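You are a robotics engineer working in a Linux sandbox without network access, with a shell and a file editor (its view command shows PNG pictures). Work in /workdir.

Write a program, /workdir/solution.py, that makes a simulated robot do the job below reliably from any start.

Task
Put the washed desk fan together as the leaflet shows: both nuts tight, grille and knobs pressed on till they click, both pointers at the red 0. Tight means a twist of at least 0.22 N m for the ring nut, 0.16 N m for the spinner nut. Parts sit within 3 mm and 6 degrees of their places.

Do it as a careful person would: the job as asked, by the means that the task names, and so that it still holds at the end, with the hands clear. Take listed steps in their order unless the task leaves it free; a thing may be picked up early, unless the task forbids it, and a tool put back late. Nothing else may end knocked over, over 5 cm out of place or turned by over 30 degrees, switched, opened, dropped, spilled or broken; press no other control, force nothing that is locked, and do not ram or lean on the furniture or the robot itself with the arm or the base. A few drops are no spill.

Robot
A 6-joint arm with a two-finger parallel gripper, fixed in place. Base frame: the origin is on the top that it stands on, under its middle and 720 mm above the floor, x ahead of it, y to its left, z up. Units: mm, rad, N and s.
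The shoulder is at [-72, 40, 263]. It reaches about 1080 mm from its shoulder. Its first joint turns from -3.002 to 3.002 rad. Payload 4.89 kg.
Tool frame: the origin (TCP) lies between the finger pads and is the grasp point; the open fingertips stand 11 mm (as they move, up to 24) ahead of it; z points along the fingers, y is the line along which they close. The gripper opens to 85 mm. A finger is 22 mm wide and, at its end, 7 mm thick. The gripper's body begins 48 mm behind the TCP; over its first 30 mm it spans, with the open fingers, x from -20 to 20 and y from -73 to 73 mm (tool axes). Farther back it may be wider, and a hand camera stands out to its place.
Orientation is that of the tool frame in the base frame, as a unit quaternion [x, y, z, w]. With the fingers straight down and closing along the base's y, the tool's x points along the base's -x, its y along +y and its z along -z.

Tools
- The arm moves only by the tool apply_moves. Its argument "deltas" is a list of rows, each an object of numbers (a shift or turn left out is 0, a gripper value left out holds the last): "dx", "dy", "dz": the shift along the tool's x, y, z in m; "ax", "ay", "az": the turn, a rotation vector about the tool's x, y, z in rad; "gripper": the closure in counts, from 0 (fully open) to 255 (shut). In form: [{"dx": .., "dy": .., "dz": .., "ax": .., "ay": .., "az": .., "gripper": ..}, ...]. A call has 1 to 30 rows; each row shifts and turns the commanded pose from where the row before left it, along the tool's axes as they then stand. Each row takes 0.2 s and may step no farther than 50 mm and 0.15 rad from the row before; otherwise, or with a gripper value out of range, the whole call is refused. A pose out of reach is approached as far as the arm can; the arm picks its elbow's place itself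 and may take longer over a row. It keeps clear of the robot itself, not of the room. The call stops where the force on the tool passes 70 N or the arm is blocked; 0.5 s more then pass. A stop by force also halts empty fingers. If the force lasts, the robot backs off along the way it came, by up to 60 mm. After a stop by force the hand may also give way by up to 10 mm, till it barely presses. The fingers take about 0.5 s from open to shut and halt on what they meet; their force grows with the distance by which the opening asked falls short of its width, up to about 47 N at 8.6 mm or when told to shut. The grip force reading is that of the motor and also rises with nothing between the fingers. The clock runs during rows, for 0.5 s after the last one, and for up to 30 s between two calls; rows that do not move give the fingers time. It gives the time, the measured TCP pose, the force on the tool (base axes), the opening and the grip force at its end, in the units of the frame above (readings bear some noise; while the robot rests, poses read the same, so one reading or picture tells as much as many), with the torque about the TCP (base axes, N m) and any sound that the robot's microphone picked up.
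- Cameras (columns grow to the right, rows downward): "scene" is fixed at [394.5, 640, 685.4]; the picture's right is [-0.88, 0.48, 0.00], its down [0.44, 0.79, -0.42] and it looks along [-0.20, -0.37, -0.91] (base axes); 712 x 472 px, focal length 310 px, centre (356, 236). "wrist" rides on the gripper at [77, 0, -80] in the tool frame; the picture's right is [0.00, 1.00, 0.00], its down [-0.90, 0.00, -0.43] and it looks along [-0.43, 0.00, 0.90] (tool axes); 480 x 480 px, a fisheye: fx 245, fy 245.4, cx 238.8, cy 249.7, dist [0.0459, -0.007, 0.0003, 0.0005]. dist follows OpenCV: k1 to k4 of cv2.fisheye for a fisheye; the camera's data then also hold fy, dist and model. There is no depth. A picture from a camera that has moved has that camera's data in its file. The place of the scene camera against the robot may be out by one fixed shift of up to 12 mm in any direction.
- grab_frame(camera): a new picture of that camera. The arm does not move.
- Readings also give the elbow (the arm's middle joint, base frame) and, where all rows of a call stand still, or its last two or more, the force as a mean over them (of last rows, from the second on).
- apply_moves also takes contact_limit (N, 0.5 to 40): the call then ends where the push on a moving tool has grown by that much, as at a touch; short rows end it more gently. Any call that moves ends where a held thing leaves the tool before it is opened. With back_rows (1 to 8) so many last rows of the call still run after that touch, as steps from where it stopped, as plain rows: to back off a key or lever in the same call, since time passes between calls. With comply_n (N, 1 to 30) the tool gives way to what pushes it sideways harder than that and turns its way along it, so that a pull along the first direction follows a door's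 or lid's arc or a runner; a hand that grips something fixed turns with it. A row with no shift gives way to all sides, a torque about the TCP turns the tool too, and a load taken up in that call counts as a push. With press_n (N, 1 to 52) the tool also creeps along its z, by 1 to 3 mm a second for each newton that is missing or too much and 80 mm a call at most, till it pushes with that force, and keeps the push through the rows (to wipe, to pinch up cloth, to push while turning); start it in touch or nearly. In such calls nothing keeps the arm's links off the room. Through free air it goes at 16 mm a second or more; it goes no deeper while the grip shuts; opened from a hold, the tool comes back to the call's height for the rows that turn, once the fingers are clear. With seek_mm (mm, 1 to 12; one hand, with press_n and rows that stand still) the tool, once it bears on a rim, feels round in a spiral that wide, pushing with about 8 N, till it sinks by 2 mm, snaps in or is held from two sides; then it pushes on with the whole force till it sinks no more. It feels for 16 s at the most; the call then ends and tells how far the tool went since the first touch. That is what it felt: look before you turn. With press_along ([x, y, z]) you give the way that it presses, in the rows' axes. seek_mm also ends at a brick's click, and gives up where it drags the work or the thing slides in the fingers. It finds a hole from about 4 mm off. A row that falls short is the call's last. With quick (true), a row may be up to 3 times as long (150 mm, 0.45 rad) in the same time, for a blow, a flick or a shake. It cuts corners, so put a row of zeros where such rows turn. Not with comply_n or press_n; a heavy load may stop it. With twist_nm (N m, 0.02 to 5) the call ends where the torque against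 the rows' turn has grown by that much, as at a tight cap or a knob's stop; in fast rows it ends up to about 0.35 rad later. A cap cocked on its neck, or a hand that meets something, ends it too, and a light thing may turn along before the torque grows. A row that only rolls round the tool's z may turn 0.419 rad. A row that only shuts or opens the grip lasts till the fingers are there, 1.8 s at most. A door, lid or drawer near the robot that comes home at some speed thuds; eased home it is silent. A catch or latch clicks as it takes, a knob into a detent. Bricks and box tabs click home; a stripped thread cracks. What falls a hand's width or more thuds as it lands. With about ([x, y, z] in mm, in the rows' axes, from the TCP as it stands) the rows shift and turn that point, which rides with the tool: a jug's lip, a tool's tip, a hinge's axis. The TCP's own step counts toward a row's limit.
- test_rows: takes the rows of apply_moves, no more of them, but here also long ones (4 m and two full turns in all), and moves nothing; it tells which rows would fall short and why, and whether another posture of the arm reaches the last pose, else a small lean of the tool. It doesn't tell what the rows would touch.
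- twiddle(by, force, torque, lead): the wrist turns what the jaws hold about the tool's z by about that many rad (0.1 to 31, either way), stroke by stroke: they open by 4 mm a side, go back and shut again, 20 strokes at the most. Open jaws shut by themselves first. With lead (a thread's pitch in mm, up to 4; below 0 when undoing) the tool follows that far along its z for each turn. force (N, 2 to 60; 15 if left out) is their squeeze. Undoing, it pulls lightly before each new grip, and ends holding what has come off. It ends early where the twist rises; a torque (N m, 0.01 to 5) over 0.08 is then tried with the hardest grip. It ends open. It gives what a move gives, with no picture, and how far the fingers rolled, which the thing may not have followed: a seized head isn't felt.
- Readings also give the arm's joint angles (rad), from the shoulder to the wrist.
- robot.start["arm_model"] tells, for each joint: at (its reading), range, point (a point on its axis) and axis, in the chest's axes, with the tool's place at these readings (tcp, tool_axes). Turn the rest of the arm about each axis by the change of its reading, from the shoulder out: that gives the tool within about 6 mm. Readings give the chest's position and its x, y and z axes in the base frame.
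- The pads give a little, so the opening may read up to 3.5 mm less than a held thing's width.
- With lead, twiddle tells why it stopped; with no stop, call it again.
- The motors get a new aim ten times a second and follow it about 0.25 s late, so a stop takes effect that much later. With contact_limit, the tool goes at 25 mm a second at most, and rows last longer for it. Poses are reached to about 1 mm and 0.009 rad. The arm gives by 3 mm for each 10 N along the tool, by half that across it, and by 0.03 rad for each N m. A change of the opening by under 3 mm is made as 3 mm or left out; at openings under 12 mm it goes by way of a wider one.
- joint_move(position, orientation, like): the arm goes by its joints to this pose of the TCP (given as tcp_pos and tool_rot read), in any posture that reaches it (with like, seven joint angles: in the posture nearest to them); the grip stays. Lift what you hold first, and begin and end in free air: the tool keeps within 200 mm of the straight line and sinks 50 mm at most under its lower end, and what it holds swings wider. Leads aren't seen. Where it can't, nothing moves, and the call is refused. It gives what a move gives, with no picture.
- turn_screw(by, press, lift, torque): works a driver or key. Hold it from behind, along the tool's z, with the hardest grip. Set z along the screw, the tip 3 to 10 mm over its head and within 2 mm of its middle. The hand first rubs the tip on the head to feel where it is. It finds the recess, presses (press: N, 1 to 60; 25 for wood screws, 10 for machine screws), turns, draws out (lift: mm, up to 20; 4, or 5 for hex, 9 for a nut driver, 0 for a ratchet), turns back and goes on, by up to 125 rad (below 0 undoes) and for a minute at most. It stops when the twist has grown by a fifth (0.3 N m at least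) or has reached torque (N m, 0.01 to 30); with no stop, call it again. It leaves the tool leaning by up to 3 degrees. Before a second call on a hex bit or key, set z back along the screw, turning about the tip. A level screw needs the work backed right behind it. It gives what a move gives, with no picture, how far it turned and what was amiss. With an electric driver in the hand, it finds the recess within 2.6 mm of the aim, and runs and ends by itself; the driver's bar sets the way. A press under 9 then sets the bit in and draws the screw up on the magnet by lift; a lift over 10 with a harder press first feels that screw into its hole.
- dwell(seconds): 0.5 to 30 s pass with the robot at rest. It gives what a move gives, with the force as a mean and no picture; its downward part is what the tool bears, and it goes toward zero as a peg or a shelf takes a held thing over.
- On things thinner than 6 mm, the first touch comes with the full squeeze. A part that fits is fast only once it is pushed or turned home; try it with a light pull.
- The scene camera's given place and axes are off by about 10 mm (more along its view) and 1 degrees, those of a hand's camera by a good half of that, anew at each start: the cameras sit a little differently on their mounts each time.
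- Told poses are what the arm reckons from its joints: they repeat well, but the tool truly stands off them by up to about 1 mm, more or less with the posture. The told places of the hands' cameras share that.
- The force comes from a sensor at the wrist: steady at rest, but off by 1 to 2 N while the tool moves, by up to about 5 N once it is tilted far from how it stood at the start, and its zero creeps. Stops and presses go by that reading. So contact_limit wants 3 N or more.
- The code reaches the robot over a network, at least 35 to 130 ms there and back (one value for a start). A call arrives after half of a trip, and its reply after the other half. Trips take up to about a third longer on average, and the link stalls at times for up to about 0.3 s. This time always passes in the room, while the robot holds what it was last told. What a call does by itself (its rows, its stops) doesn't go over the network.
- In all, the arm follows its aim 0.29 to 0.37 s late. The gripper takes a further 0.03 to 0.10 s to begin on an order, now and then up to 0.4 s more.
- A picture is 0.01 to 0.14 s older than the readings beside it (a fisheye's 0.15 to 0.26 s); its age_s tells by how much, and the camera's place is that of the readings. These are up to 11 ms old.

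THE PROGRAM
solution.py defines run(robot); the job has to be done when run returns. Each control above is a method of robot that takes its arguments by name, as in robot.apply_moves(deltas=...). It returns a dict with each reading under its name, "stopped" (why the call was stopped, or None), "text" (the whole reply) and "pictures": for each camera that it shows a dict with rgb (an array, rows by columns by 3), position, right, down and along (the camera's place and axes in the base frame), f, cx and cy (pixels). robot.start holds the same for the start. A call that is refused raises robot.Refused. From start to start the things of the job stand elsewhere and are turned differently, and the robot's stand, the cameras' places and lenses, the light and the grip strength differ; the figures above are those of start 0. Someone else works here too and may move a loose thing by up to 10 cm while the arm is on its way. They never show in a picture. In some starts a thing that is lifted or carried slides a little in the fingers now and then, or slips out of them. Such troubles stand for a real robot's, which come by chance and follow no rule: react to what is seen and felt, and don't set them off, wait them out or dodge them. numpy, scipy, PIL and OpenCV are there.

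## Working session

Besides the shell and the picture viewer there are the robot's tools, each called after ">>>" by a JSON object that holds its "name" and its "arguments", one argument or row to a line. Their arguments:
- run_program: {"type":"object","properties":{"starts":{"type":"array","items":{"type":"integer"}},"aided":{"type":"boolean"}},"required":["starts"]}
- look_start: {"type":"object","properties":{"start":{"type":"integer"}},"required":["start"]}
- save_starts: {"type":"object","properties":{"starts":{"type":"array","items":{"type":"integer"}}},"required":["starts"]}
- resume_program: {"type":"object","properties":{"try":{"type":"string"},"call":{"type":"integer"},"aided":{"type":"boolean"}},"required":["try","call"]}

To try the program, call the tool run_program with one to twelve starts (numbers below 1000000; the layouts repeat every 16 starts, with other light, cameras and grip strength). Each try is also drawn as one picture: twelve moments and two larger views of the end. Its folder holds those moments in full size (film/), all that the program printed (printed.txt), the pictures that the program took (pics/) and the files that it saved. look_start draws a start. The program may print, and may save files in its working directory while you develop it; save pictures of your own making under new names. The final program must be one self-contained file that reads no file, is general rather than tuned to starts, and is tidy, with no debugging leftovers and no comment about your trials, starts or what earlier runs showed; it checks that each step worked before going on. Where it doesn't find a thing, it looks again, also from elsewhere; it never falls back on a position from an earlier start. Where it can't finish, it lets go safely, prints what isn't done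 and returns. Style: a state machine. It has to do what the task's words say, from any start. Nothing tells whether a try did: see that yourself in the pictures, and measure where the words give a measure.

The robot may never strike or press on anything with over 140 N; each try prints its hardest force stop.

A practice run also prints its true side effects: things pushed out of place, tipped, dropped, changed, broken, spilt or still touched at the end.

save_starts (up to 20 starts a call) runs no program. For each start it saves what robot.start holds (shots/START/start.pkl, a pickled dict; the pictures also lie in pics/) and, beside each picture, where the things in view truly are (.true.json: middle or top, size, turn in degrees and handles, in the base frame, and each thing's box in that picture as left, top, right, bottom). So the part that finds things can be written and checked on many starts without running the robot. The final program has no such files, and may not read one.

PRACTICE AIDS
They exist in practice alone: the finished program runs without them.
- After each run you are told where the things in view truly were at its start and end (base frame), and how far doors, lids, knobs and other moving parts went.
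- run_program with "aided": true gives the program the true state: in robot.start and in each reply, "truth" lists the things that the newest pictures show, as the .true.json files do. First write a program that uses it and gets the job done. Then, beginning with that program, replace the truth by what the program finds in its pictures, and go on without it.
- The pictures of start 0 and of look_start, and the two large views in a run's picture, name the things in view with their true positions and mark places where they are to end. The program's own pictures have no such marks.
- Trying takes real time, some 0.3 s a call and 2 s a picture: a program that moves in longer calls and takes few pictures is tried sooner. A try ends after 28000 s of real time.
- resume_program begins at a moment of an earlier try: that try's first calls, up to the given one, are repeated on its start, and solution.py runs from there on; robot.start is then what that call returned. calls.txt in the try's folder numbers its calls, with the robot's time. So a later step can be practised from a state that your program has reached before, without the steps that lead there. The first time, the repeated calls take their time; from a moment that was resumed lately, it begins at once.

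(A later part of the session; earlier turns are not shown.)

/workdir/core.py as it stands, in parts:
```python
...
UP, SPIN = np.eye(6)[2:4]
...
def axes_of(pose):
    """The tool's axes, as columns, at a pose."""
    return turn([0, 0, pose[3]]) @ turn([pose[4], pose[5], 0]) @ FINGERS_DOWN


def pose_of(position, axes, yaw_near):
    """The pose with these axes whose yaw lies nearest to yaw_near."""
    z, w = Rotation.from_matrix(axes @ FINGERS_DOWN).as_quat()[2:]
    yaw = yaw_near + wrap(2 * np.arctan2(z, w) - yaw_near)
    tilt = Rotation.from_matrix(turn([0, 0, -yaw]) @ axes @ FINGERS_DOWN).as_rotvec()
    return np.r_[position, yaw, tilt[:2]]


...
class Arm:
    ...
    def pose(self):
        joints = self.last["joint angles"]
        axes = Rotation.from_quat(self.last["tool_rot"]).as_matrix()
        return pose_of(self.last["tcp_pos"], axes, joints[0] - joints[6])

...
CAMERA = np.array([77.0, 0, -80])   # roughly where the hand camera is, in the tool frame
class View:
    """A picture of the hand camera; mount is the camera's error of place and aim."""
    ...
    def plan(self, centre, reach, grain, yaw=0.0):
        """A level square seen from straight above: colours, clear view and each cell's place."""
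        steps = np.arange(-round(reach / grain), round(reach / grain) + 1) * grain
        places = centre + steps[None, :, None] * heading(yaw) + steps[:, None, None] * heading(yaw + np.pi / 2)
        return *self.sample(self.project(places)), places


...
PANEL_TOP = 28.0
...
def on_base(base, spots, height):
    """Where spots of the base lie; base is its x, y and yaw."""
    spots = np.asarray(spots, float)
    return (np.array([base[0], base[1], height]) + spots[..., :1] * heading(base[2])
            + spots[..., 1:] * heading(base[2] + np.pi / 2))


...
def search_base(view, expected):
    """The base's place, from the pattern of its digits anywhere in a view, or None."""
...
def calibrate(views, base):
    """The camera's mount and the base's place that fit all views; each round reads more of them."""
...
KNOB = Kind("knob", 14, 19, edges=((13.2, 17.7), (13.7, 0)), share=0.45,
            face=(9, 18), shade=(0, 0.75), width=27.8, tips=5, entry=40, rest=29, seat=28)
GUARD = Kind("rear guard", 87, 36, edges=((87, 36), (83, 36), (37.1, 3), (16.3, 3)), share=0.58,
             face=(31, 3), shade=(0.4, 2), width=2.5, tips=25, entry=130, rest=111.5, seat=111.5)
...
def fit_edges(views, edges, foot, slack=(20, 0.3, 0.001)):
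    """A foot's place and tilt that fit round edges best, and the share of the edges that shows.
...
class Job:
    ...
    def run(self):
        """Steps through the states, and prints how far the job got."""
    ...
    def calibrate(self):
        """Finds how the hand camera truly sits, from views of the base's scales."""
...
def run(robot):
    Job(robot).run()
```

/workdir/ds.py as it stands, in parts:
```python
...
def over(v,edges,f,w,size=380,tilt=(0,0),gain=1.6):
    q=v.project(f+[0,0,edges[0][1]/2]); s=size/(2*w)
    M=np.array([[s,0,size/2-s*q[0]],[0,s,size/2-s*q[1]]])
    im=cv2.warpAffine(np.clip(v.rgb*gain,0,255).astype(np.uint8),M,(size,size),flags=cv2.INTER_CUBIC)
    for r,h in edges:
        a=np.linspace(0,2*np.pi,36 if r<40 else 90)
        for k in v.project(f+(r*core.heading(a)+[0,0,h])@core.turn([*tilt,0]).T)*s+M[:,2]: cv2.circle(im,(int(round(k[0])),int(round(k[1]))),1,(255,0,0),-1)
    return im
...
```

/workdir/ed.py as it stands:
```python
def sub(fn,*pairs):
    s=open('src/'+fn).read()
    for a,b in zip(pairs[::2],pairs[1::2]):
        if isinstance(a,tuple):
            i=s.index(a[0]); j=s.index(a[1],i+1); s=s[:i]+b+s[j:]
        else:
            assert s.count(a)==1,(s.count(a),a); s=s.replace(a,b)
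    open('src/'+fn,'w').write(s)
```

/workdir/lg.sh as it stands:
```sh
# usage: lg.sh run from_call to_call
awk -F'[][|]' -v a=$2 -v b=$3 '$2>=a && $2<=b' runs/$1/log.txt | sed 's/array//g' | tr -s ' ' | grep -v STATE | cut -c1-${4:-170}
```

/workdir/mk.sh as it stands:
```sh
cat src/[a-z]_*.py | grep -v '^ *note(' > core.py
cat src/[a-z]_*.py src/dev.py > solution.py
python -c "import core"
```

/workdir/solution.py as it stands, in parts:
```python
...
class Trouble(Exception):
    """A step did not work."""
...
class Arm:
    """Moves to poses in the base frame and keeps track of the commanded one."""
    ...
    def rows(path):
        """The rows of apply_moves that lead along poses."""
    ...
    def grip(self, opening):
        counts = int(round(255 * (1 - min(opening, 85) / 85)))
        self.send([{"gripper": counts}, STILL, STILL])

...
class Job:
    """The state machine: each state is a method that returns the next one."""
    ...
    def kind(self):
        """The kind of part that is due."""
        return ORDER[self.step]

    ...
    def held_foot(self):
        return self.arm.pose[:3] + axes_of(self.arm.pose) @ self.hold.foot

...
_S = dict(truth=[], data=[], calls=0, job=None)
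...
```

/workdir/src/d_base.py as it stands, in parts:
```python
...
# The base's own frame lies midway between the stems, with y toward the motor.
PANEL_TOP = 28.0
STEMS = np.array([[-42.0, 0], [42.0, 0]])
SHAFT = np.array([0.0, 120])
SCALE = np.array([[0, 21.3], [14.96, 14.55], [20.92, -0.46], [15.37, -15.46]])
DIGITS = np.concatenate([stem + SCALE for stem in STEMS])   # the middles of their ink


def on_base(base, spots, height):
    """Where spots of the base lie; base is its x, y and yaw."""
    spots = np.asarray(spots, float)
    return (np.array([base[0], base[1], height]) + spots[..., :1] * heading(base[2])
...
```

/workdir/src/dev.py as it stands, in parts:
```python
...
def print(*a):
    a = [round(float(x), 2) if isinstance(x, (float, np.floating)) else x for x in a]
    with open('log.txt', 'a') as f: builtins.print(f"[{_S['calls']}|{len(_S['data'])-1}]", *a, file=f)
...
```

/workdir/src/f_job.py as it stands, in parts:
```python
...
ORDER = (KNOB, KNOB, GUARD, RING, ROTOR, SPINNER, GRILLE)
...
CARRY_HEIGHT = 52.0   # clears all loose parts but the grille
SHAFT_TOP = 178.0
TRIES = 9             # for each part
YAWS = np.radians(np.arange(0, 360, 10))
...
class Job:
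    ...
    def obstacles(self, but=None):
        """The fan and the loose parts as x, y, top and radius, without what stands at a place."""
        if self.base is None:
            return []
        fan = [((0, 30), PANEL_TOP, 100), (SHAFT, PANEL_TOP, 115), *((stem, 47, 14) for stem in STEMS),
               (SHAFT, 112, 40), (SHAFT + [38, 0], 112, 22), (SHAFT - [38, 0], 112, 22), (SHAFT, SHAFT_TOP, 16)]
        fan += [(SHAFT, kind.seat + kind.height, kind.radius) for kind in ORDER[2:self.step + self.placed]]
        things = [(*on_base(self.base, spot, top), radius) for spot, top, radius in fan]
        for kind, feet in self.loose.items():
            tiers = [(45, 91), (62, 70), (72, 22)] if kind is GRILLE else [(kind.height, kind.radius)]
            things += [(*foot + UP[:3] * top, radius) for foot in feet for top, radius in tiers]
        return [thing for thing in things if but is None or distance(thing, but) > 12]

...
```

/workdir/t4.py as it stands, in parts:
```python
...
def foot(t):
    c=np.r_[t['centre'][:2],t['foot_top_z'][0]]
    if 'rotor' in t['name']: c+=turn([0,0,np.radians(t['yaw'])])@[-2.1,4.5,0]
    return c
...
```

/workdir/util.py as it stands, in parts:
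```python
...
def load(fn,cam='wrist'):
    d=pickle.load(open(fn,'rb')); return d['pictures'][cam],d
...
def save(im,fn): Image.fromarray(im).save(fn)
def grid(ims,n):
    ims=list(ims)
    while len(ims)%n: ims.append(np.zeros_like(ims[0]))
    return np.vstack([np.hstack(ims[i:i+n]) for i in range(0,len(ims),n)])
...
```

```bash
cd /workdir && cat runs/037_start75/pics/042_wrist.json | cut -c1-700; echo; sed -n 33,38p runs/038_start75/calls.txt | tr '\n' ';'; cat > raw.py <<'EOF'
import json,glob,numpy as np
from PIL import Image
from core import *
CT=np.array([[0,1,0],[-0.9026,0,-0.4305],[-0.4305,0,0.9026]]).T
def views(run,opening=70):
    out=[]
    for f in sorted(glob.glob(f'runs/{run}/pics/*_wrist.json'))[1:]:
        p=json.load(open(f)); p['rgb']=np.array(Image.open(f[:-4]+'png').convert('RGB')); p['position']=np.array(p['position'])
        A=np.array([p[n] for n in ('right','down','along')]).T@CT.T
        out.append(View(p,pose_of(p['position']-A@CAMERA,A,0),opening,np.zeros(6)))
    return out
EOF
python - <<'EOF'
import raw,ds,util,numpy as np
from core import *
V=raw.views('037_start75')[:16]
b=next(x for x in (search_base(v,None) for v in V[:3]) if x is not None)
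m,b=calibrate(V[3:10]+V[:3],b); print(m,b)
v=V[12]; v=View(v.picture,v.pose,27.6,m); print(v.pose, search_base(v,b))
h=v.pose[:3]+axes_of(v.pose)@[0,0,29.2]
for s in (0,4,8,12): print(s,fit_edges([v],KNOB.edges,h-UP[:3]*s,(1,4,.001)),h)
d=ds.run('038_start75'); w=d[12]['view']
util.save(util.grid([ds.over(v,KNOB.edges,h,70,gain=2.5),ds.over(w,KNOB.edges,d[12]['held'],70,gain=2.5),cv2.resize(V[13].picture['rgb'],(380,380))],3),'pics/v.png')
EOF
```

```text
{"position": [420.0, 197.4, 214.4], "right": [-0.4968, 0.8678, -0.0032], "down": [0.7831, 0.4498, 0.4295], "along": [0.3742, 0.2108, -0.9031], "f": 245.0, "cx": 238.8, "cy": 249.7, "fy": 245.4, "dist": [0.0459, -0.007, 0.0003, 0.0005], "model": "fisheye", "age_s": 0.191}

33 64.3 s apply_moves;34 64.4 s grab_frame;35 64.5 s test_rows;36 68.8 s apply_moves;37 68.8 s grab_frame;38 70.6 s apply_moves;[-5.84  0.26 -3.54 -0.   -0.    0.  ] [415.37 190.98  -0.05]
[486.88 235.38 134.31   0.52  -0.     0.  ] [415.63 191.06  -0.05]
0 (array([486.04, 234.77, 105.25]), array([ 0., -0.]), np.float64(0.8333333333333334)) [486.9  235.28 105.11]
4 (array([486.09, 234.8 , 105.14]), array([-0., -0.]), np.float64(0.8378378378378378)) [486.9  235.28 105.11]
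8 (array([486.54, 236.24,  95.8 ]), array([-0., -0.]), np.float64(0.41025641025641024)) [486.9  235.28 105.11]
12 (array([486.99, 235.16,  95.46]), array([0., 0.]), np.float64(0.425)) [486.9  235.28 105.11]
```

View /workdir/pics/v.png

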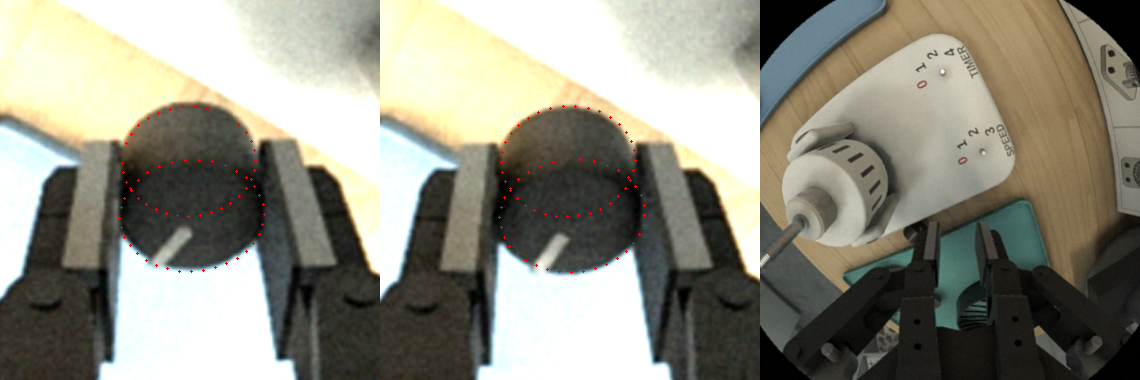

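```bash
cd /workdir && cat > src/drop_hook.txt <<'EOF'
DROPS = {0: 4, 1: 4}; LAST_STEP = 2
_send = Arm.send
def send(self, rows, **k):
    job = _S['job']
    if job and job.hold and _S.get('left') is not None and not k and 'gripper' not in rows[0]:
        if _S['left'] < len(rows):
            n = _S['left']; _S['left'] = None
            counts = int(255 * (1 - (self.width + 5) / 85))
            _send(self, rows[:n] + [dict(rows[n], gripper=counts)] + rows[n + 1:n + 3]); self.aim = self.pose
            print('DROP', job.step, job.held_foot()); self.grip(0); self.robot.dwell(seconds=3)
            raise Trouble('forced drop')
        _S['left'] -= len(rows)
    return _send(self, rows, **k)
Arm.send = send
_place = Job.place
def place(self):
    _S['left'] = None
    if DROPS.get(self.step):
        DROPS[self.step] -= 1; self.troubles = 0
        _S['left'] = int(np.random.default_rng(int(abs(self.foot[0]) * 1000)).integers(0, 36 if self.step < 2 else 24))
    return _place(self)
Job.place = place
_lower = Job.lower
def lower(self, pose):
    _S['left'] = None; return _lower(self, pose)
Job.lower = lower
_find = Job.find
def find(self):
    if self.step >= LAST_STEP: return None
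    if self.troubles: print('LIES', [(t['centre'], t['tilt']) for x in _S['data'][-2:-1] for t in x['truth'] if self.kind.name in t['name']])
    return _find(self)
Job.find = find
TRIES = 3
EOF
sh mk.sh; cat src/drop_hook.txt >> solution.py
```

```text
(no output)
```

>>> {"name": "run_program", "arguments": {
  "starts": [0,1,2,3,9,11],
  "aided": true
}}

```text
start 0: the program ran to its end; ended at 462 s after 242 calls; force stops 0; side effects: breeze knob on the floor; picture: runs/039_start0/film.png
truly, at the start (base frame, mm): desk fan base middle [475.0, 361.0, 89.0], turned -180.0 degrees; rear guard middle [809.0, 251.0, 22.0], turned 22.0 degrees; three-winged rotor middle [266.0, 403.0, 20.0], turned -166.0 degrees; pointer knob middle [794.0, 396.0, 14.0], turned -177.0 degrees; pointer knob middle [728.0, 437.0, 14.0], turned 117.0 degrees; ring nut middle [657.0, 468.0, 12.0], turned -160.0 degrees; spinner nut middle [118.0, 391.0, 13.0], turned -171.0 degrees; front grille middle [133.0, 263.0, 40.0], turned 174.0 degrees; teal parts tray middle [190.0, 322.0, 7.0], turned 174.0 degrees
truly, at the end (base frame, mm): desk fan base middle [475.0, 361.0, 89.0], turned -180.0 degrees; rear guard middle [809.0, 251.0, 22.0], turned 22.0 degrees; three-winged rotor middle [266.0, 403.0, 20.0], turned -166.0 degrees; pointer knob middle [517.0, 448.0, 38.0], turned -180.0 degrees; pointer knob middle [-537.0, 964.0, -706.0], turned 70.0 degrees; ring nut middle [657.0, 468.0, 12.0], turned -160.0 degrees; spinner nut middle [118.0, 391.0, 13.0], turned -171.0 degrees; front grille middle [133.0, 263.0, 40.0], turned 174.0 degrees; blue parts tray middle [732.0, 337.0, 7.0], turned 180.0 degrees; blue t-shirt middle [1063.0, 161.0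, 32.0], its own corners (two of the hem, then the upper outer ends) [[984.0, 157.0, 1.0], [1056.0, 165.0, 1.0], [1112.0, 63.0, 1.0], [1008.0, 238.0, 1.0]], the middle of its top edge [1147.0, 139.0, 5.0], 20% lying open

start 1: the program ran to its end; ended at 227 s after 116 calls; force stops 0; side effects: breeze knob on the floor; picture: runs/039_start1/film.png
truly, at the start (base frame, mm): desk fan base middle [479.0, 369.0, 89.0], turned -175.0 degrees; rear guard middle [697.0, 303.0, 22.0], turned -178.0 degrees; three-winged rotor middle [248.0, 423.0, 20.0], turned -164.0 degrees; pointer knob middle [834.0, 376.0, 14.0], turned 107.0 degrees; pointer knob middle [733.0, 463.0, 14.0], turned -144.0 degrees; ring nut middle [662.0, 469.0, 12.0], turned 5.0 degrees; spinner nut middle [110.0, 427.0, 13.0], turned -52.0 degrees; front grille middle [121.0, 277.0, 40.0], turned 176.0 degrees; teal parts tray middle [176.0, 339.0, 7.0], turned 176.0 degrees
truly, at the end (base frame, mm): desk fan base middle [479.0, 369.0, 89.0], turned -175.0 degrees; rear guard middle [697.0, 303.0, 22.0], turned -178.0 degrees; three-winged rotor middle [248.0, 423.0, 20.0], turned -164.0 degrees; pointer knob middle [507.0, 515.0, 10.0], turned 23.0 degrees; ring nut middle [662.0, 469.0, 12.0], turned 5.0 degrees; spinner nut middle [110.0, 427.0, 13.0], turned -52.0 degrees; front grille middle [121.0, 277.0, 40.0], turned 176.0 degrees; blue parts tray middle [756.0, 351.0, 7.0], turned -178.0 degrees

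start 2: the program ran to its end; ended at 186 s after 94 calls; force stops 0; side effects: none; picture: runs/039_start2/film.png
truly, at the start (base frame, mm): desk fan base middle [466.0, 325.0, 89.0], turned 177.0 degrees; rear guard middle [766.0, 272.0, 22.0], turned -146.0 degrees; three-winged rotor middle [255.0, 432.0, 20.0], turned -160.0 degrees; pointer knob middle [906.0, 425.0, 14.0], turned -69.0 degrees; pointer knob middle [765.0, 441.0, 14.0], turned -51.0 degrees; ring nut middle [708.0, 491.0, 12.0], turned 89.0 degrees; spinner nut middle [117.0, 461.0, 13.0], turned 109.0 degrees; front grille middle [137.0, 279.0, 40.0], turned 180.0 degrees; teal parts tray middle [188.0, 344.0, 7.0], turned 180.0 degrees
truly, at the end (base frame, mm): desk fan base middle [466.0, 325.0, 89.0], turned 177.0 degrees; rear guard middle [766.0, 272.0, 22.0], turned -146.0 degrees; three-winged rotor middle [255.0, 432.0, 20.0], turned -160.0 degrees; pointer knob middle [571.0, 439.0, 14.0], turned 87.0 degrees; pointer knob middle [455.0, 477.0, 10.0], turned -48.0 degrees; ring nut middle [708.0, 491.0, 12.0], turned 89.0 degrees; spinner nut middle [117.0, 461.0, 13.0], turned 109.0 degrees; front grille middle [137.0, 279.0, 40.0], turned 180.0 degrees; teal parts tray middle [188.0, 344.0, 7.0], turned 180.0 degrees; blue parts tray middle [769.0, 348.0, 7.0], turned 176.0 degrees

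start 3: the program ran to its end; ended at 266 s after 145 calls; force stops 0; side effects: none; picture: runs/039_start3/film.png
truly, at the start (base frame, mm): desk fan base middle [477.0, 268.0, 89.0], turned 176.0 degrees; rear guard middle [813.0, 180.0, 23.0], turned -164.0 degrees; three-winged rotor middle [258.0, 400.0, 20.0], turned -158.0 degrees; pointer knob middle [859.0, 408.0, 14.0], turned 177.0 degrees; pointer knob middle [667.0, 402.0, 14.0], turned 145.0 degrees; ring nut middle [647.0, 284.0, 12.0], turned 108.0 degrees; spinner nut middle [57.0, 434.0, 13.0], turned 158.0 degrees; front grille middle [147.0, 242.0, 40.0], turned -178.0 degrees; teal parts tray middle [194.0, 309.0, 7.0], turned -178.0 degrees
truly, at the end (base frame, mm): desk fan base middle [477.0, 268.0, 89.0], turned 176.0 degrees; rear guard middle [813.0, 180.0, 23.0], turned -164.0 degrees; three-winged rotor middle [258.0, 400.0, 20.0], turned -158.0 degrees; pointer knob middle [525.0, 351.0, 38.0], turned 175.0 degrees; pointer knob middle [441.0, 358.0, 38.0], turned 176.0 degrees; ring nut middle [647.0, 284.0, 12.0], turned 108.0 degrees; spinner nut middle [57.0, 434.0, 13.0], turned 158.0 degrees; front grille middle [147.0, 242.0, 40.0], turned -178.0 degrees; blue parts tray middle [751.0, 273.0, 7.0], turned -177.0 degrees; teal parts tray middle [194.0, 309.0, 7.0], turned -178.0 degrees; desk fan leaflet middle [424.0, -51.0, 133.0], turned 176.0 degrees

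start 9: the program ran to its end; ended at 334 s after 172 calls; force stops 0; side effects: none; picture: runs/039_start9/film.png
truly, at the start (base frame, mm): desk fan base middle [466.0, 286.0, 89.0], turned 6.0 degrees; rear guard middle [760.0, 236.0, 22.0], turned -2.0 degrees; three-winged rotor middle [249.0, 427.0, 20.0], turned -158.0 degrees; pointer knob middle [919.0, 396.0, 10.0], turned -144.0 degrees; pointer knob middle [767.0, 454.0, 14.0], turned -177.0 degrees; ring nut middle [643.0, 438.0, 12.0], turned -140.0 degrees; spinner nut middle [71.0, 456.0, 13.0], turned -11.0 degrees; front grille middle [138.0, 270.0, 40.0], turned -178.0 degrees; teal parts tray middle [186.0, 336.0, 7.0], turned -178.0 degrees
truly, at the end (base frame, mm): desk fan base middle [466.0, 286.0, 89.0], turned 6.0 degrees; rear guard middle [760.0, 236.0, 22.0], turned -2.0 degrees; three-winged rotor middle [249.0, 427.0, 20.0], turned -158.0 degrees; pointer knob middle [737.0, 234.0, 17.0], turned -138.0 degrees; pointer knob middle [681.0, 301.0, 18.0], turned 129.0 degrees; ring nut middle [643.0, 438.0, 12.0], turned -140.0 degrees; spinner nut middle [71.0, 456.0, 13.0], turned -11.0 degrees; front grille middle [138.0, 270.0, 40.0], turned -178.0 degrees; blue parts tray middle [744.0, 320.0, 7.0], turned 179.0 degrees; blue t-shirt middle [1063.0, 161.0, 32.0], its own corners (two of the hem, then the upper outer ends) [[984.0, 157.0, 1.0], [1056.0, 165.0, 1.0], [1112.0, 63.0, 1.0], [1008.0, 238.0, 1.0]], the middle of its top edge [1147.0, 139.0, 5.0], 20% lying open

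start 11: the program ran to its end; ended at 341 s after 181 calls; force stops 0; side effects: none; picture: runs/039_start11/film.png
truly, at the start (base frame, mm): desk fan base middle [419.0, 276.0, 89.0], turned -3.0 degrees; rear guard middle [780.0, 302.0, 22.0], turned 174.0 degrees; three-winged rotor middle [210.0, 423.0, 20.0], turned -162.0 degrees; pointer knob middle [863.0, 490.0, 14.0], turned -33.0 degrees; pointer knob middle [694.0, 460.0, 14.0], turned -57.0 degrees; ring nut middle [610.0, 430.0, 12.0], turned 89.0 degrees; spinner nut middle [41.0, 453.0, 13.0], turned 113.0 degrees; front grille middle [89.0, 273.0, 40.0], turned 178.0 degrees; teal parts tray middle [141.0, 337.0, 7.0], turned 178.0 degrees
truly, at the end (base frame, mm): desk fan base middle [419.0, 276.0, 89.0], turned -3.0 degrees; rear guard middle [780.0, 305.0, 22.0], turned 174.0 degrees; three-winged rotor middle [210.0, 423.0, 20.0], turned -162.0 degrees; pointer knob middle [568.0, 153.0, 14.0], turned 46.0 degrees; pointer knob middle [373.0, 192.0, 38.0], turned -3.0 degrees; ring nut middle [609.0, 432.0, 12.0], turned 90.0 degrees; spinner nut middle [41.0, 453.0, 13.0], turned 113.0 degrees; front grille middle [89.0, 273.0, 40.0], turned 178.0 degrees; blue parts tray middle [720.0, 356.0, 7.0], turned 178.0 degrees; blue t-shirt middle [1013.0, 161.0, 32.0], its own corners (two of the hem, then the upper outer ends) [[934.0, 157.0, 1.0], [1006.0, 165.0, 1.0], [1062.0, 63.0, 1.0], [958.0, 238.0, 1.0]], the middle of its top edge [1097.0, 139.0, 5.0], 20% lying open
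truly, parts that move: pedal bin lid turns from 0 (shut) to 94 (open) degrees: -0 at the start, -0 to -0 on the way, -0 at the end
```

```bash
cd /workdir && for f in runs/039*/log.txt; do echo $f; grep -E "DROP|LIES|^\[.*\] (pick|find|fasten|recover|survey):|Not done" $f | sed 's/  */ /g; s/\.0//g' | cut -c1-120; done
```

```text
runs/039_start0/log.txt
[34|11] DROP 0 [431.84 509.24 106.76]
[46|15] LIES [([794, 396, 14], 0), ([-537, 964, -706], 87)]
[61|18] DROP 0 [527.19 425.68 82.96]
[73|22] LIES [([531, 415, 38], 0), ([-537, 964, -706], 87)]
[91|27] DROP 0 [516.41 446.81 46.92]
[152|45] find: the knob is nowhere to be seen
[161|49] LIES [([517, 448, 38], 0), ([-537, 964, -706], 87)]
[195|64] find: the knob is nowhere to be seen
[205|68] LIES [([517, 448, 38], 0), ([-537, 964, -706], 87)]
[239|83] find: the knob is nowhere to be seen
[242|83] Not done: knob, rear guard, ring nut, rotor, spinner nut, front grille
runs/039_start1/log.txt
[34|11] DROP 0 [535.17 4889 106.57]
[46|15] LIES [([834, 376, 14], 0), ([25, 1609, -706], 90)]
[58|17] DROP 0 [542.48 413.11 102.6 ]
[70|21] LIES [([714, 416, 14], 0), ([25, 1609, -706], 90)]
[84|24] DROP 0 [507.49 510.96 102.89]
[96|28] LIES [([507, 515, 10], 0), ([25, 1609, -706], 90)]
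[99|29] pick: the hand can't get there
[109|33] LIES [([507, 515, 10], 0), ([25, 1609, -706], 90)]
[112|34] pick: the hand can't get there
[116|34] Not done: knob, knob, rear guard, ring nut, rotor, spinner nut, front grille
runs/039_start11/log.txt
[36|12] DROP 0 [372.83 191.96 60.36]
[73|18] DROP 1 [525.85 231.43 103.96]
[85|22] LIES [([568, 153, 14], 90), ([373, 192, 38], 0)]
[129|39] find: the knob is nowhere to be seen
[139|43] LIES [([568, 153, 14], 90), ([373, 192, 38], 0)]
[177|58] find: the knob is nowhere to be seen
[181|58] Not done: knob, rear guard, ring nut, rotor, spinner nut, front grille
runs/039_start2/log.txt
[36|12] DROP 0 [512.19 407.93 59.87]
[48|16] LIES [([571, 439, 14], 87), ([765, 441, 14], 0)]
[62|19] DROP 0 [469.8 474.78 101.2 ]
[74|23] LIES [([571, 439, 14], 87), ([455, 477, 10], 0)]
[77|24] pick: the hand can't get there
[87|28] LIES [([571, 439, 14], 87), ([455, 477, 10], 0)]
[90|29] pick: the hand can't get there
[94|29] Not done: knob, knob, rear guard, ring nut, rotor, spinner nut, front grille
runs/039_start3/log.txt
[78|20] DROP 1 [4539 357.98 67.99]
[90|24] LIES [([525, 351, 38], 0), ([497, 354, 38], 0)]
[145|34] Not done: rear guard, ring nut, rotor, spinner nut, front grille
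runs/039_start9/log.txt
[35|11] DROP 0 [658.9 315.43 59.4 ]
[49|15] LIES [([919, 396, 10], 0), ([709, 384, 14], 0)]
[61|17] DROP 0 [607.51 232.69 90.13]
[73|21] LIES [([737, 234, 17], 180), ([709, 384, 14], 0)]
[85|23] DROP 0 [600.55 220.82 71.46]
[97|27] LIES [([737, 234, 17], 180), ([681, 301, 18], 85)]
[127|40] find: the knob is nowhere to be seen
[137|44] LIES [([737, 234, 17], 180), ([681, 301, 18], 85)]
[169|58] find: the knob is nowhere to be seen
[172|58] Not done: knob, knob, rear guard, ring nut, rotor, spinner nut, front grille
```

```bash
cd /workdir && python - <<'EOF'
import ds,util,numpy as np
from core import *
d=ds.run('036_start62'); 
print([t for t in d[3]['truth'] if 'fan base' in t['name']])
ims=[]
discs=[((x,y),PANEL_TOP,43) for x in (-38,38) for y in (-10,35,80,125,160)]
for i in (3,9):
    v=d[i]['view']; b=d[12]['base']
    c,_,pl=v.plan(on_base(b,[0,70],26),150,0.6,b[2]); im=np.clip(c,0,255).astype(np.uint8).copy()
    for g in range(-150,151,50):
        cv2.line(im,(250+int(g/.6),0),(250+int(g/.6),8),(255,0,0)); 
    for g in range(-50,221,50): cv2.putText(im,str(g),(0,250+int((g-70)/.6)+4),0,0.4,(255,0,0))
    for (x,y),_,r in discs: cv2.circle(im,(250+int(x/.6),250+int((y-70)/.6)),int(r/.6),(0,0,255))
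    ims.append(im)
util.save(util.grid(ims,2),'pics/v.png')
EOF
```

```text
[{'name': 'desk fan base', 'centre': [494.0, 343.0, 89.0], 'size': [170.0, 237.0, 178.0], 'yaw': 180.0, 'tilt': 0, 'foot_top_z': [0.0, 178.0]}]
```

View /workdir/pics/v.png

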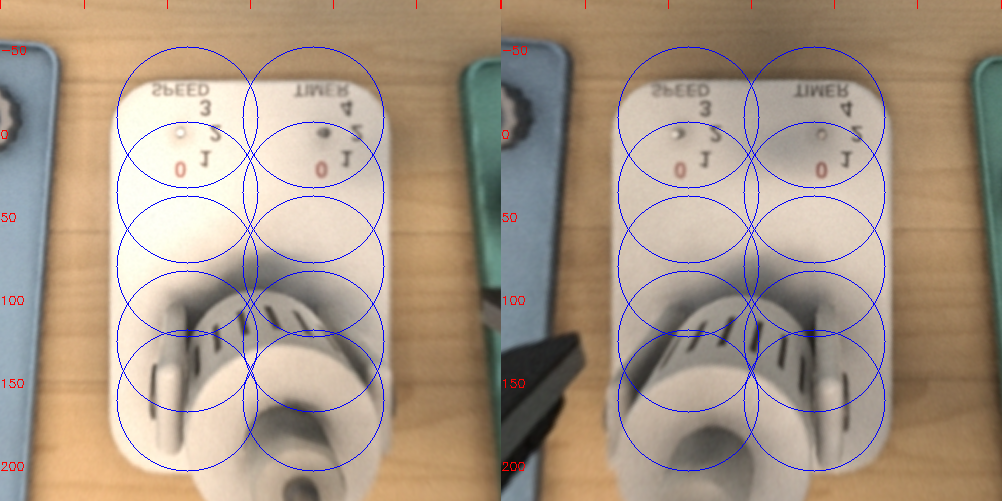

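```bash
cd /workdir && python - <<'EOF'
from ed import sub
sub('f_job.py',
('        fan = [((0, 30), PANEL_TOP','        things = ['),
'''        fan = BASE_SHAPE + [(SHAFT, kind.seat + kind.height, kind.radius) for kind in ORDER[2:self.step + self.placed]]
''')
sub('d_base.py',
'''   # the middles of their ink
''','''   # the middles of their ink
# Its panel, knobs, motor and shaft as upright cylinders: spot, top, radius.
BASE_SHAPE = [*(((x, y), PANEL_TOP, 44) for x in (-43, 43) for y in range(8, 165, 39)),
              *((stem, 47, 14) for stem in STEMS),
              (SHAFT, 112, 40), (SHAFT + [38, 0], 112, 22), (SHAFT - [38, 0], 112, 22), (SHAFT, SHAFT_TOP, 16)]
''',
'PANEL_TOP = 28.0\n','PANEL_TOP, SHAFT_TOP = 28.0, 178.0\n')
sub('f_job.py','SHAFT_TOP = 178.0\n','')
EOF
sh mk.sh; sed -e 's/^DROPS = .*/DROPS = {2: 2, 4: 2, 6: 2}; LAST_STEP = 7/; s/36 if self.step < 2 else 24/8/; s/^TRIES = 3/TRIES = 4/; s/integers(0,/integers(2,/' src/drop_hook.txt >> solution.py
```

```text
(no output)
```

>>> {"name": "run_program", "arguments": {
  "starts": [0,1,2,3,9,11],
  "aided": true
}}

```text
start 0: the program ran to its end; ended at 1203 s after 526 calls; force stops 0; side effects: none; picture: runs/040_start0/film.png
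truly, at the start (base frame, mm): desk fan base middle [475.0, 361.0, 89.0], turned -180.0 degrees; rear guard middle [809.0, 251.0, 22.0], turned 22.0 degrees; three-winged rotor middle [266.0, 403.0, 20.0], turned -166.0 degrees; pointer knob middle [794.0, 396.0, 14.0], turned -177.0 degrees; pointer knob middle [728.0, 437.0, 14.0], turned 117.0 degrees; ring nut middle [657.0, 468.0, 12.0], turned -160.0 degrees; spinner nut middle [118.0, 391.0, 13.0], turned -171.0 degrees; front grille middle [133.0, 263.0, 40.0], turned 174.0 degrees; teal parts tray middle [190.0, 322.0, 7.0], turned 174.0 degrees
truly, at the end (base frame, mm): desk fan base middle [473.0, 357.0, 89.0], turned 176.0 degrees; rear guard middle [470.0, 322.0, 130.0], turned 56.0 degrees; three-winged rotor middle [469.0, 328.0, 152.0], turned -179.0 degrees; pointer knob middle [436.0, 446.0, 38.0], turned 175.0 degrees; pointer knob middle [520.0, 440.0, 38.0], turned 175.0 degrees; ring nut middle [471.0, 323.0, 123.0], turned 85.0 degrees; spinner nut middle [471.0, 323.0, 177.0], turned 90.0 degrees; front grille middle [470.0, 322.0, 176.0], turned 139.0 degrees; blue parts tray middle [733.0, 337.0, 7.0], turned 180.0 degrees; teal parts tray middle [190.0, 322.0, 7.0], turned 174.0 degrees

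start 1: the program ran to its end; ended at 1297 s after 561 calls; force stops 0; side effects: breeze grille was dropped, not set down; breeze guard was dropped, not set down; picture: runs/040_start1/film.png
truly, at the start (base frame, mm): desk fan base middle [479.0, 369.0, 89.0], turned -175.0 degrees; rear guard middle [697.0, 303.0, 22.0], turned -178.0 degrees; three-winged rotor middle [248.0, 423.0, 20.0], turned -164.0 degrees; pointer knob middle [834.0, 376.0, 14.0], turned 107.0 degrees; pointer knob middle [733.0, 463.0, 14.0], turned -144.0 degrees; ring nut middle [662.0, 469.0, 12.0], turned 5.0 degrees; spinner nut middle [110.0, 427.0, 13.0], turned -52.0 degrees; front grille middle [121.0, 277.0, 40.0], turned 176.0 degrees; teal parts tray middle [176.0, 339.0, 7.0], turned 176.0 degrees
truly, at the end (base frame, mm): desk fan base middle [477.0, 365.0, 89.0], turned -180.0 degrees; rear guard middle [476.0, 331.0, 130.0], turned -167.0 degrees; three-winged rotor middle [475.0, 336.0, 152.0], turned -180.0 degrees; pointer knob middle [518.0, 452.0, 38.0], turned 179.0 degrees; pointer knob middle [434.0, 451.0, 38.0], turned -179.0 degrees; ring nut middle [477.0, 332.0, 123.0], turned 50.0 degrees; spinner nut middle [477.0, 332.0, 177.0], turned -132.0 degrees; front grille middle [476.0, 331.0, 176.0], turned 146.0 degrees; desk fan leaflet middle [538.0, -30.0, 133.0], turned 166.0 degrees; blue parts tray middle [756.0, 351.0, 7.0], turned -178.0 degrees

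start 2: the program ran to its end; ended at 1312 s after 617 calls; force stops 0; side effects: none; picture: runs/040_start2/film.png
truly, at the start (base frame, mm): desk fan base middle [466.0, 325.0, 89.0], turned 177.0 degrees; rear guard middle [766.0, 272.0, 22.0], turned -146.0 degrees; three-winged rotor middle [255.0, 432.0, 20.0], turned -160.0 degrees; pointer knob middle [906.0, 425.0, 14.0], turned -69.0 degrees; pointer knob middle [765.0, 441.0, 14.0], turned -51.0 degrees; ring nut middle [708.0, 491.0, 12.0], turned 89.0 degrees; spinner nut middle [117.0, 461.0, 13.0], turned 109.0 degrees; front grille middle [137.0, 279.0, 40.0], turned 180.0 degrees; teal parts tray middle [188.0, 344.0, 7.0], turned 180.0 degrees
truly, at the end (base frame, mm): desk fan base middle [465.0, 319.0, 89.0], turned 169.0 degrees; rear guard middle [459.0, 285.0, 130.0], turned -137.0 degrees; three-winged rotor middle [457.0, 291.0, 152.0], turned 177.0 degrees; pointer knob middle [440.0, 412.0, 38.0], turned 169.0 degrees; pointer knob middle [523.0, 396.0, 38.0], turned 167.0 degrees; ring nut middle [459.0, 286.0, 123.0], turned -9.0 degrees; spinner nut middle [459.0, 286.0, 177.0], turned 45.0 degrees; front grille middle [459.0, 285.0, 176.0], turned 146.0 degrees; teal parts tray middle [188.0, 344.0, 7.0], turned 180.0 degrees; desk fan leaflet middle [455.0, -81.0, 133.0], turned 166.0 degrees

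start 3: the program ran to its end; ended at 460 s after 232 calls; force stops 0; side effects: none; picture: runs/040_start3/film.png
truly, at the start (base frame, mm): desk fan base middle [477.0, 268.0, 89.0], turned 176.0 degrees; rear guard middle [813.0, 180.0, 23.0], turned -164.0 degrees; three-winged rotor middle [258.0, 400.0, 20.0], turned -158.0 degrees; pointer knob middle [859.0, 408.0, 14.0], turned 177.0 degrees; pointer knob middle [667.0, 402.0, 14.0], turned 145.0 degrees; ring nut middle [647.0, 284.0, 12.0], turned 108.0 degrees; spinner nut middle [57.0, 434.0, 13.0], turned 158.0 degrees; front grille middle [147.0, 242.0, 40.0], turned -178.0 degrees; teal parts tray middle [194.0, 309.0, 7.0], turned -178.0 degrees
truly, at the end (base frame, mm): desk fan base middle [477.0, 268.0, 89.0], turned 176.0 degrees; rear guard middle [671.0, 227.0, 31.0], turned -155.0 degrees; three-winged rotor middle [258.0, 400.0, 20.0], turned -158.0 degrees; pointer knob middle [525.0, 351.0, 38.0], turned 174.0 degrees; pointer knob middle [442.0, 358.0, 38.0], turned 176.0 degrees; ring nut middle [647.0, 284.0, 12.0], turned 108.0 degrees; spinner nut middle [57.0, 434.0, 13.0], turned 158.0 degrees; front grille middle [147.0, 242.0, 40.0], turned -178.0 degrees

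start 9: the program ran to its end; ended at 881 s after 400 calls; force stops 0; side effects: breeze rotor was dropped, not set down; picture: runs/040_start9/film.png
truly, at the start (base frame, mm): desk fan base middle [466.0, 286.0, 89.0], turned 6.0 degrees; rear guard middle [760.0, 236.0, 22.0], turned -2.0 degrees; three-winged rotor middle [249.0, 427.0, 20.0], turned -158.0 degrees; pointer knob middle [919.0, 396.0, 10.0], turned -144.0 degrees; pointer knob middle [767.0, 454.0, 14.0], turned -177.0 degrees; ring nut middle [643.0, 438.0, 12.0], turned -140.0 degrees; spinner nut middle [71.0, 456.0, 13.0], turned -11.0 degrees; front grille middle [138.0, 270.0, 40.0], turned -178.0 degrees; teal parts tray middle [186.0, 336.0, 7.0], turned -178.0 degrees
truly, at the end (base frame, mm): desk fan base middle [461.0, 287.0, 89.0], turned 6.0 degrees; rear guard middle [457.0, 321.0, 130.0], turned -132.0 degrees; three-winged rotor middle [273.0, 410.0, 20.0], turned 153.0 degrees; pointer knob middle [428.0, 197.0, 38.0], turned 6.0 degrees; pointer knob middle [511.0, 206.0, 38.0], turned 7.0 degrees; ring nut middle [457.0, 321.0, 123.0], turned -161.0 degrees; spinner nut middle [71.0, 456.0, 13.0], turned -11.0 degrees; front grille middle [138.0, 270.0, 40.0], turned -178.0 degrees; teal parts tray middle [186.0, 336.0, 7.0], turned -178.0 degrees

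start 11: the program ran to its end; ended at 1202 s after 533 calls; force stops 0; side effects: none; picture: runs/040_start11/film.png
truly, at the start (base frame, mm): desk fan base middle [419.0, 276.0, 89.0], turned -3.0 degrees; rear guard middle [780.0, 302.0, 22.0], turned 174.0 degrees; three-winged rotor middle [210.0, 423.0, 20.0], turned -162.0 degrees; pointer knob middle [863.0, 490.0, 14.0], turned -33.0 degrees; pointer knob middle [694.0, 460.0, 14.0], turned -57.0 degrees; ring nut middle [610.0, 430.0, 12.0], turned 89.0 degrees; spinner nut middle [41.0, 453.0, 13.0], turned 113.0 degrees; front grille middle [89.0, 273.0, 40.0], turned 178.0 degrees; teal parts tray middle [141.0, 337.0, 7.0], turned 178.0 degrees
truly, at the end (base frame, mm): desk fan base middle [412.0, 279.0, 89.0], turned -2.0 degrees; rear guard middle [414.0, 313.0, 130.0], turned 26.0 degrees; three-winged rotor middle [412.0, 318.0, 152.0], turned -176.0 degrees; pointer knob middle [451.0, 191.0, 38.0], turned -1.0 degrees; pointer knob middle [367.0, 195.0, 38.0], turned -2.0 degrees; ring nut middle [414.0, 313.0, 123.0], turned 74.0 degrees; spinner nut middle [414.0, 313.0, 177.0], turned 46.0 degrees; front grille middle [414.0, 313.0, 176.0], turned 143.0 degrees; teal parts tray middle [141.0, 337.0, 7.0], turned 178.0 degrees
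truly, parts that move: pedal bin lid turns from 0 (shut) to 94 (open) degrees: -0 at the start, -0 to -0 on the way, -0 at the end
```

```bash
cd /workdir && for f in runs/040*/log.txt; do echo $f; grep -E "DROP|LIES|^\[.*\] (pick|find|fasten|recover|survey|place):|Not done" $f | grep -v "forced drop" | sed 's/  */ /g' | cut -c1-120; done
```

```text
runs/040_start0/log.txt
[113|27] DROP 2 [663. 307.36 96.68]
[125|31] LIES [([749.0, 285.0, 22.0], 0)]
[130|33] pick: the rear guard is no longer where it was
[140|37] LIES [([730.0, 361.0, 22.0], 0)]
[152|39] DROP 2 [602.54 354.42 173.82]
[164|43] LIES [([658.0, 362.0, 22.0], 0)]
[303|67] DROP 4 [362.63 378.16 198.29]
[315|71] LIES [([307.0, 402.0, 21.0], 5)]
[327|73] DROP 4 [347.73 386.14 184.39]
[339|77] LIES [([310.0, 407.0, 21.0], 5)]
[451|95] DROP 6 [186.09 410.66 81.78]
[463|99] LIES [([158.0, 349.0, 40.0], 0)]
[476|101] DROP 6 [193.56 411.04 109.55]
[488|105] LIES [([143.0, 360.0, 40.0], 0)]
runs/040_start1/log.txt
[27|11] pick: the knob is no longer where it was
[37|15] LIES [([834.0, 376.0, 14.0], 0), ([697.0, 414.0, 14.0], 0)]
[127|33] DROP 2 [627.17 322.61 160.53]
[139|37] LIES [([682.0, 314.0, 22.0], 0)]
[151|39] DROP 2 [568.7 335.27 197.62]
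[163|43] LIES [([644.0, 331.0, 26.0], 7)]
[174|48] pick: the rear guard is no longer where it was
[184|52] LIES [([644.0, 331.0, 26.0], 7)]
[316|78] DROP 4 [294.83 413.12 185.91]
[328|82] LIES [([271.0, 420.0, 20.0], 0)]
[340|84] DROP 4 [293.22 412.27 132.24]
[352|88] LIES [([270.0, 417.0, 20.0], 0)]
[462|106] DROP 6 [178.74 421.07 148.87]
[474|110] LIES [([148.0, 401.0, 40.0], 0)]
[487|112] DROP 6 [261. 441.89 205.1 ]
[499|116] LIES [([194.0, 425.0, 45.0], 3)]
[511|118] place: stopped in row 3: the held thing left the tool; the commanded pose is now the measured one
[521|122] LIES [([199.0, 422.0, 45.0], 3)]
runs/040_start11/log.txt
[117|27] DROP 2 [755.52 283.84 58.08]
[129|31] LIES [([784.0, 311.0, 22.0], 0)]
[142|33] DROP 2 [752.54 283.18 58.82]
[154|37] LIES [([777.0, 299.0, 22.0], 0)]
[275|59] DROP 4 [339.98 367.41 198.27]
[287|63] LIES [([261.0, 412.0, 24.0], 5)]
[299|65] DROP 4 [261. 407.81 143.77]
[311|69] LIES [([260.0, 413.0, 24.0], 5)]
[456|87] DROP 6 [105.28 416.31 60.07]
[468|91] LIES [([101.0, 310.0, 40.0], 0)]
[482|93] DROP 6 [136.96 423.59 119.14]
[494|97] LIES [([120.0, 350.0, 40.0], 0)]
runs/040_start2/log.txt
[127|28] DROP 2 [667.94 293.29 67.26]
[139|32] LIES [([767.0, 267.0, 22.0], 0)]
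[151|34] DROP 2 [668.92 289.2 72.85]
[163|38] LIES [([754.0, 272.0, 22.0], 0)]
[386|75] DROP 4 [291.94 414.38 157.35]
[398|79] LIES [([265.0, 430.0, 20.0], 0)]
[410|81] DROP 4 [324.15 398.52 198.7 ]
[422|85] LIES [([297.0, 418.0, 21.0], 5)]
[542|108] DROP 6 [188.84 409.74 93.13]
[554|112] LIES [([158.0, 356.0, 40.0], 0)]
[567|114] DROP 6 [207.65 413.51 174.09]
[579|118] LIES [([183.0, 387.0, 40.0], 0)]
runs/040_start3/log.txt
[124|28] DROP 2 [646.73 228.88 124.33]
[136|32] LIES [([733.0, 214.0, 22.0], 0)]
[148|34] DROP 2 [605.58 237.35 172.61]
[160|38] LIES [([671.0, 227.0, 31.0], 12)]
[186|49] find: the rear guard is nowhere to be seen
[196|53] LIES [([671.0, 227.0, 31.0], 12)]
[222|64] find: the rear guard is nowhere to be seen
[228|66] fasten: the rear guard isn't on its place
[232|66] Not done: rear guard, ring nut, rotor, spinner nut, front grille
runs/040_start9/log.txt
[122|28] DROP 2 [750.59 224.14 59.05]
[134|32] LIES [([765.0, 236.0, 22.0], 0)]
[146|34] DROP 2 [740.26 222.76 60.86]
[158|38] LIES [([755.0, 235.0, 22.0], 0)]
[293|62] DROP 4 [322.38 402.39 198.3 ]
[305|66] LIES [([274.0, 416.0, 22.0], 5)]
[319|69] DROP 4 [382.75 369.91 197.73]
[331|73] LIES [([275.0, 408.0, 22.0], 5)]
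[344|76] place: the fan is no longer where it was
[356|80] LIES [([275.0, 409.0, 22.0], 5)]
[369|83] place: the fan is no longer where it was
[381|87] LIES [([274.0, 409.0, 20.0], 0)]
[394|90] place: the fan is no longer where it was
[400|90] Not done: rotor, spinner nut, front grille
```

```bash
cd /workdir && sh lg.sh 040_start9 333 346 170; python - <<'EOF'
import glob,re,numpy as np,collections
C=collections.defaultdict(list)
for f in sorted(glob.glob('/workdir/runs/03[1236]*/log.txt')+glob.glob('/workdir/runs/040*/log.txt')):
    st=None
    for l in open(f):
        m=re.search(r'STATE (\w+) (\d)',l)
        if m: st=m.group(2),m.group(1)
        m=re.search(r'rim \[.*\] ([\d.]+)',l)
        if m: C[st].append(float(m.group(1)))
for s in sorted(C): print(s,len(C[s]),sorted(C[s])[:8],np.percentile(C[s],[10,50]))
import ds,util
from core import *
d=ds.run('040_start9'); ims=[]
for i in (76,83,90):
    x=d[i]; ims.append(ds.over(x['view'],GUARD.edges[:2],on_base(x['base'],SHAFT,GUARD.seat),170,gain=1.2))
util.save(util.grid(ims,3),'pics/v.png')
EOF
```

```text
[336|75] foot [273.13 402.32 5.24] 0.64 0.96 0.0 T[274.7 403. -2. ] yaw 151.0 tilt 5
[341|75] gripped [ 0.67 0.18 0.33 -0. -0.01 0. ] 36.0 [ 0.41 0.67 44.06]
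[342|75] weight 1.4
[344|76] rim [0.3 0.03 0.11] 0.47
[344|76] place: the fan is no longer where it was
('3', 'fasten') 574 [0.8, 0.82, 0.83, 0.84, 0.84, 0.85, 0.85, 0.86] [0.91 0.96]
('3', 'place') 48 [0.75, 0.75, 0.76, 0.77, 0.77, 0.77, 0.77, 0.78] [0.77 0.8 ]
('4', 'fasten') 47 [0.94, 0.94, 0.94, 0.94, 0.95, 0.95, 0.95, 0.95] [0.95 0.97]
('4', 'place') 49 [0.42, 0.46, 0.47, 0.62, 0.63, 0.63, 0.63, 0.64] [0.63 0.68]
('4', 'recover') 23 [0.95, 0.96, 0.96, 0.96, 0.96, 0.96, 0.97, 0.97] [0.96 0.99]
('4', 'survey') 23 [0.36, 0.68, 0.68, 0.71, 0.73, 0.73, 0.77, 0.77] [0.686 0.84 ]
('5', 'fasten') 333 [0.83, 0.83, 0.83, 0.84, 0.84, 0.84, 0.84, 0.84] [0.89 0.93]
('5', 'place') 49 [0.75, 0.83, 0.84, 0.84, 0.85, 0.86, 0.87, 0.88] [0.858 0.91 ]
('5', 'recover') 2 [0.94, 0.97] [0.943 0.955]
('5', 'survey') 2 [0.74, 0.93] [0.759 0.835]
('6', 'fasten') 44 [0.33, 0.38, 0.39, 0.43, 0.43, 0.44, 0.45, 0.45] [0.433 0.91 ]
('6', 'place') 46 [0.36, 0.39, 0.4, 0.41, 0.41, 0.48, 0.48, 0.49] [0.445 0.975]
('6', 'recover') 24 [0.2, 0.2, 0.2, 0.21, 0.25, 0.26, 0.28, 0.29] [0.203 0.64 ]
('6', 'survey') 34 [0.14, 0.14, 0.17, 0.21, 0.21, 0.22, 0.26, 0.3] [0.21 0.83]
```

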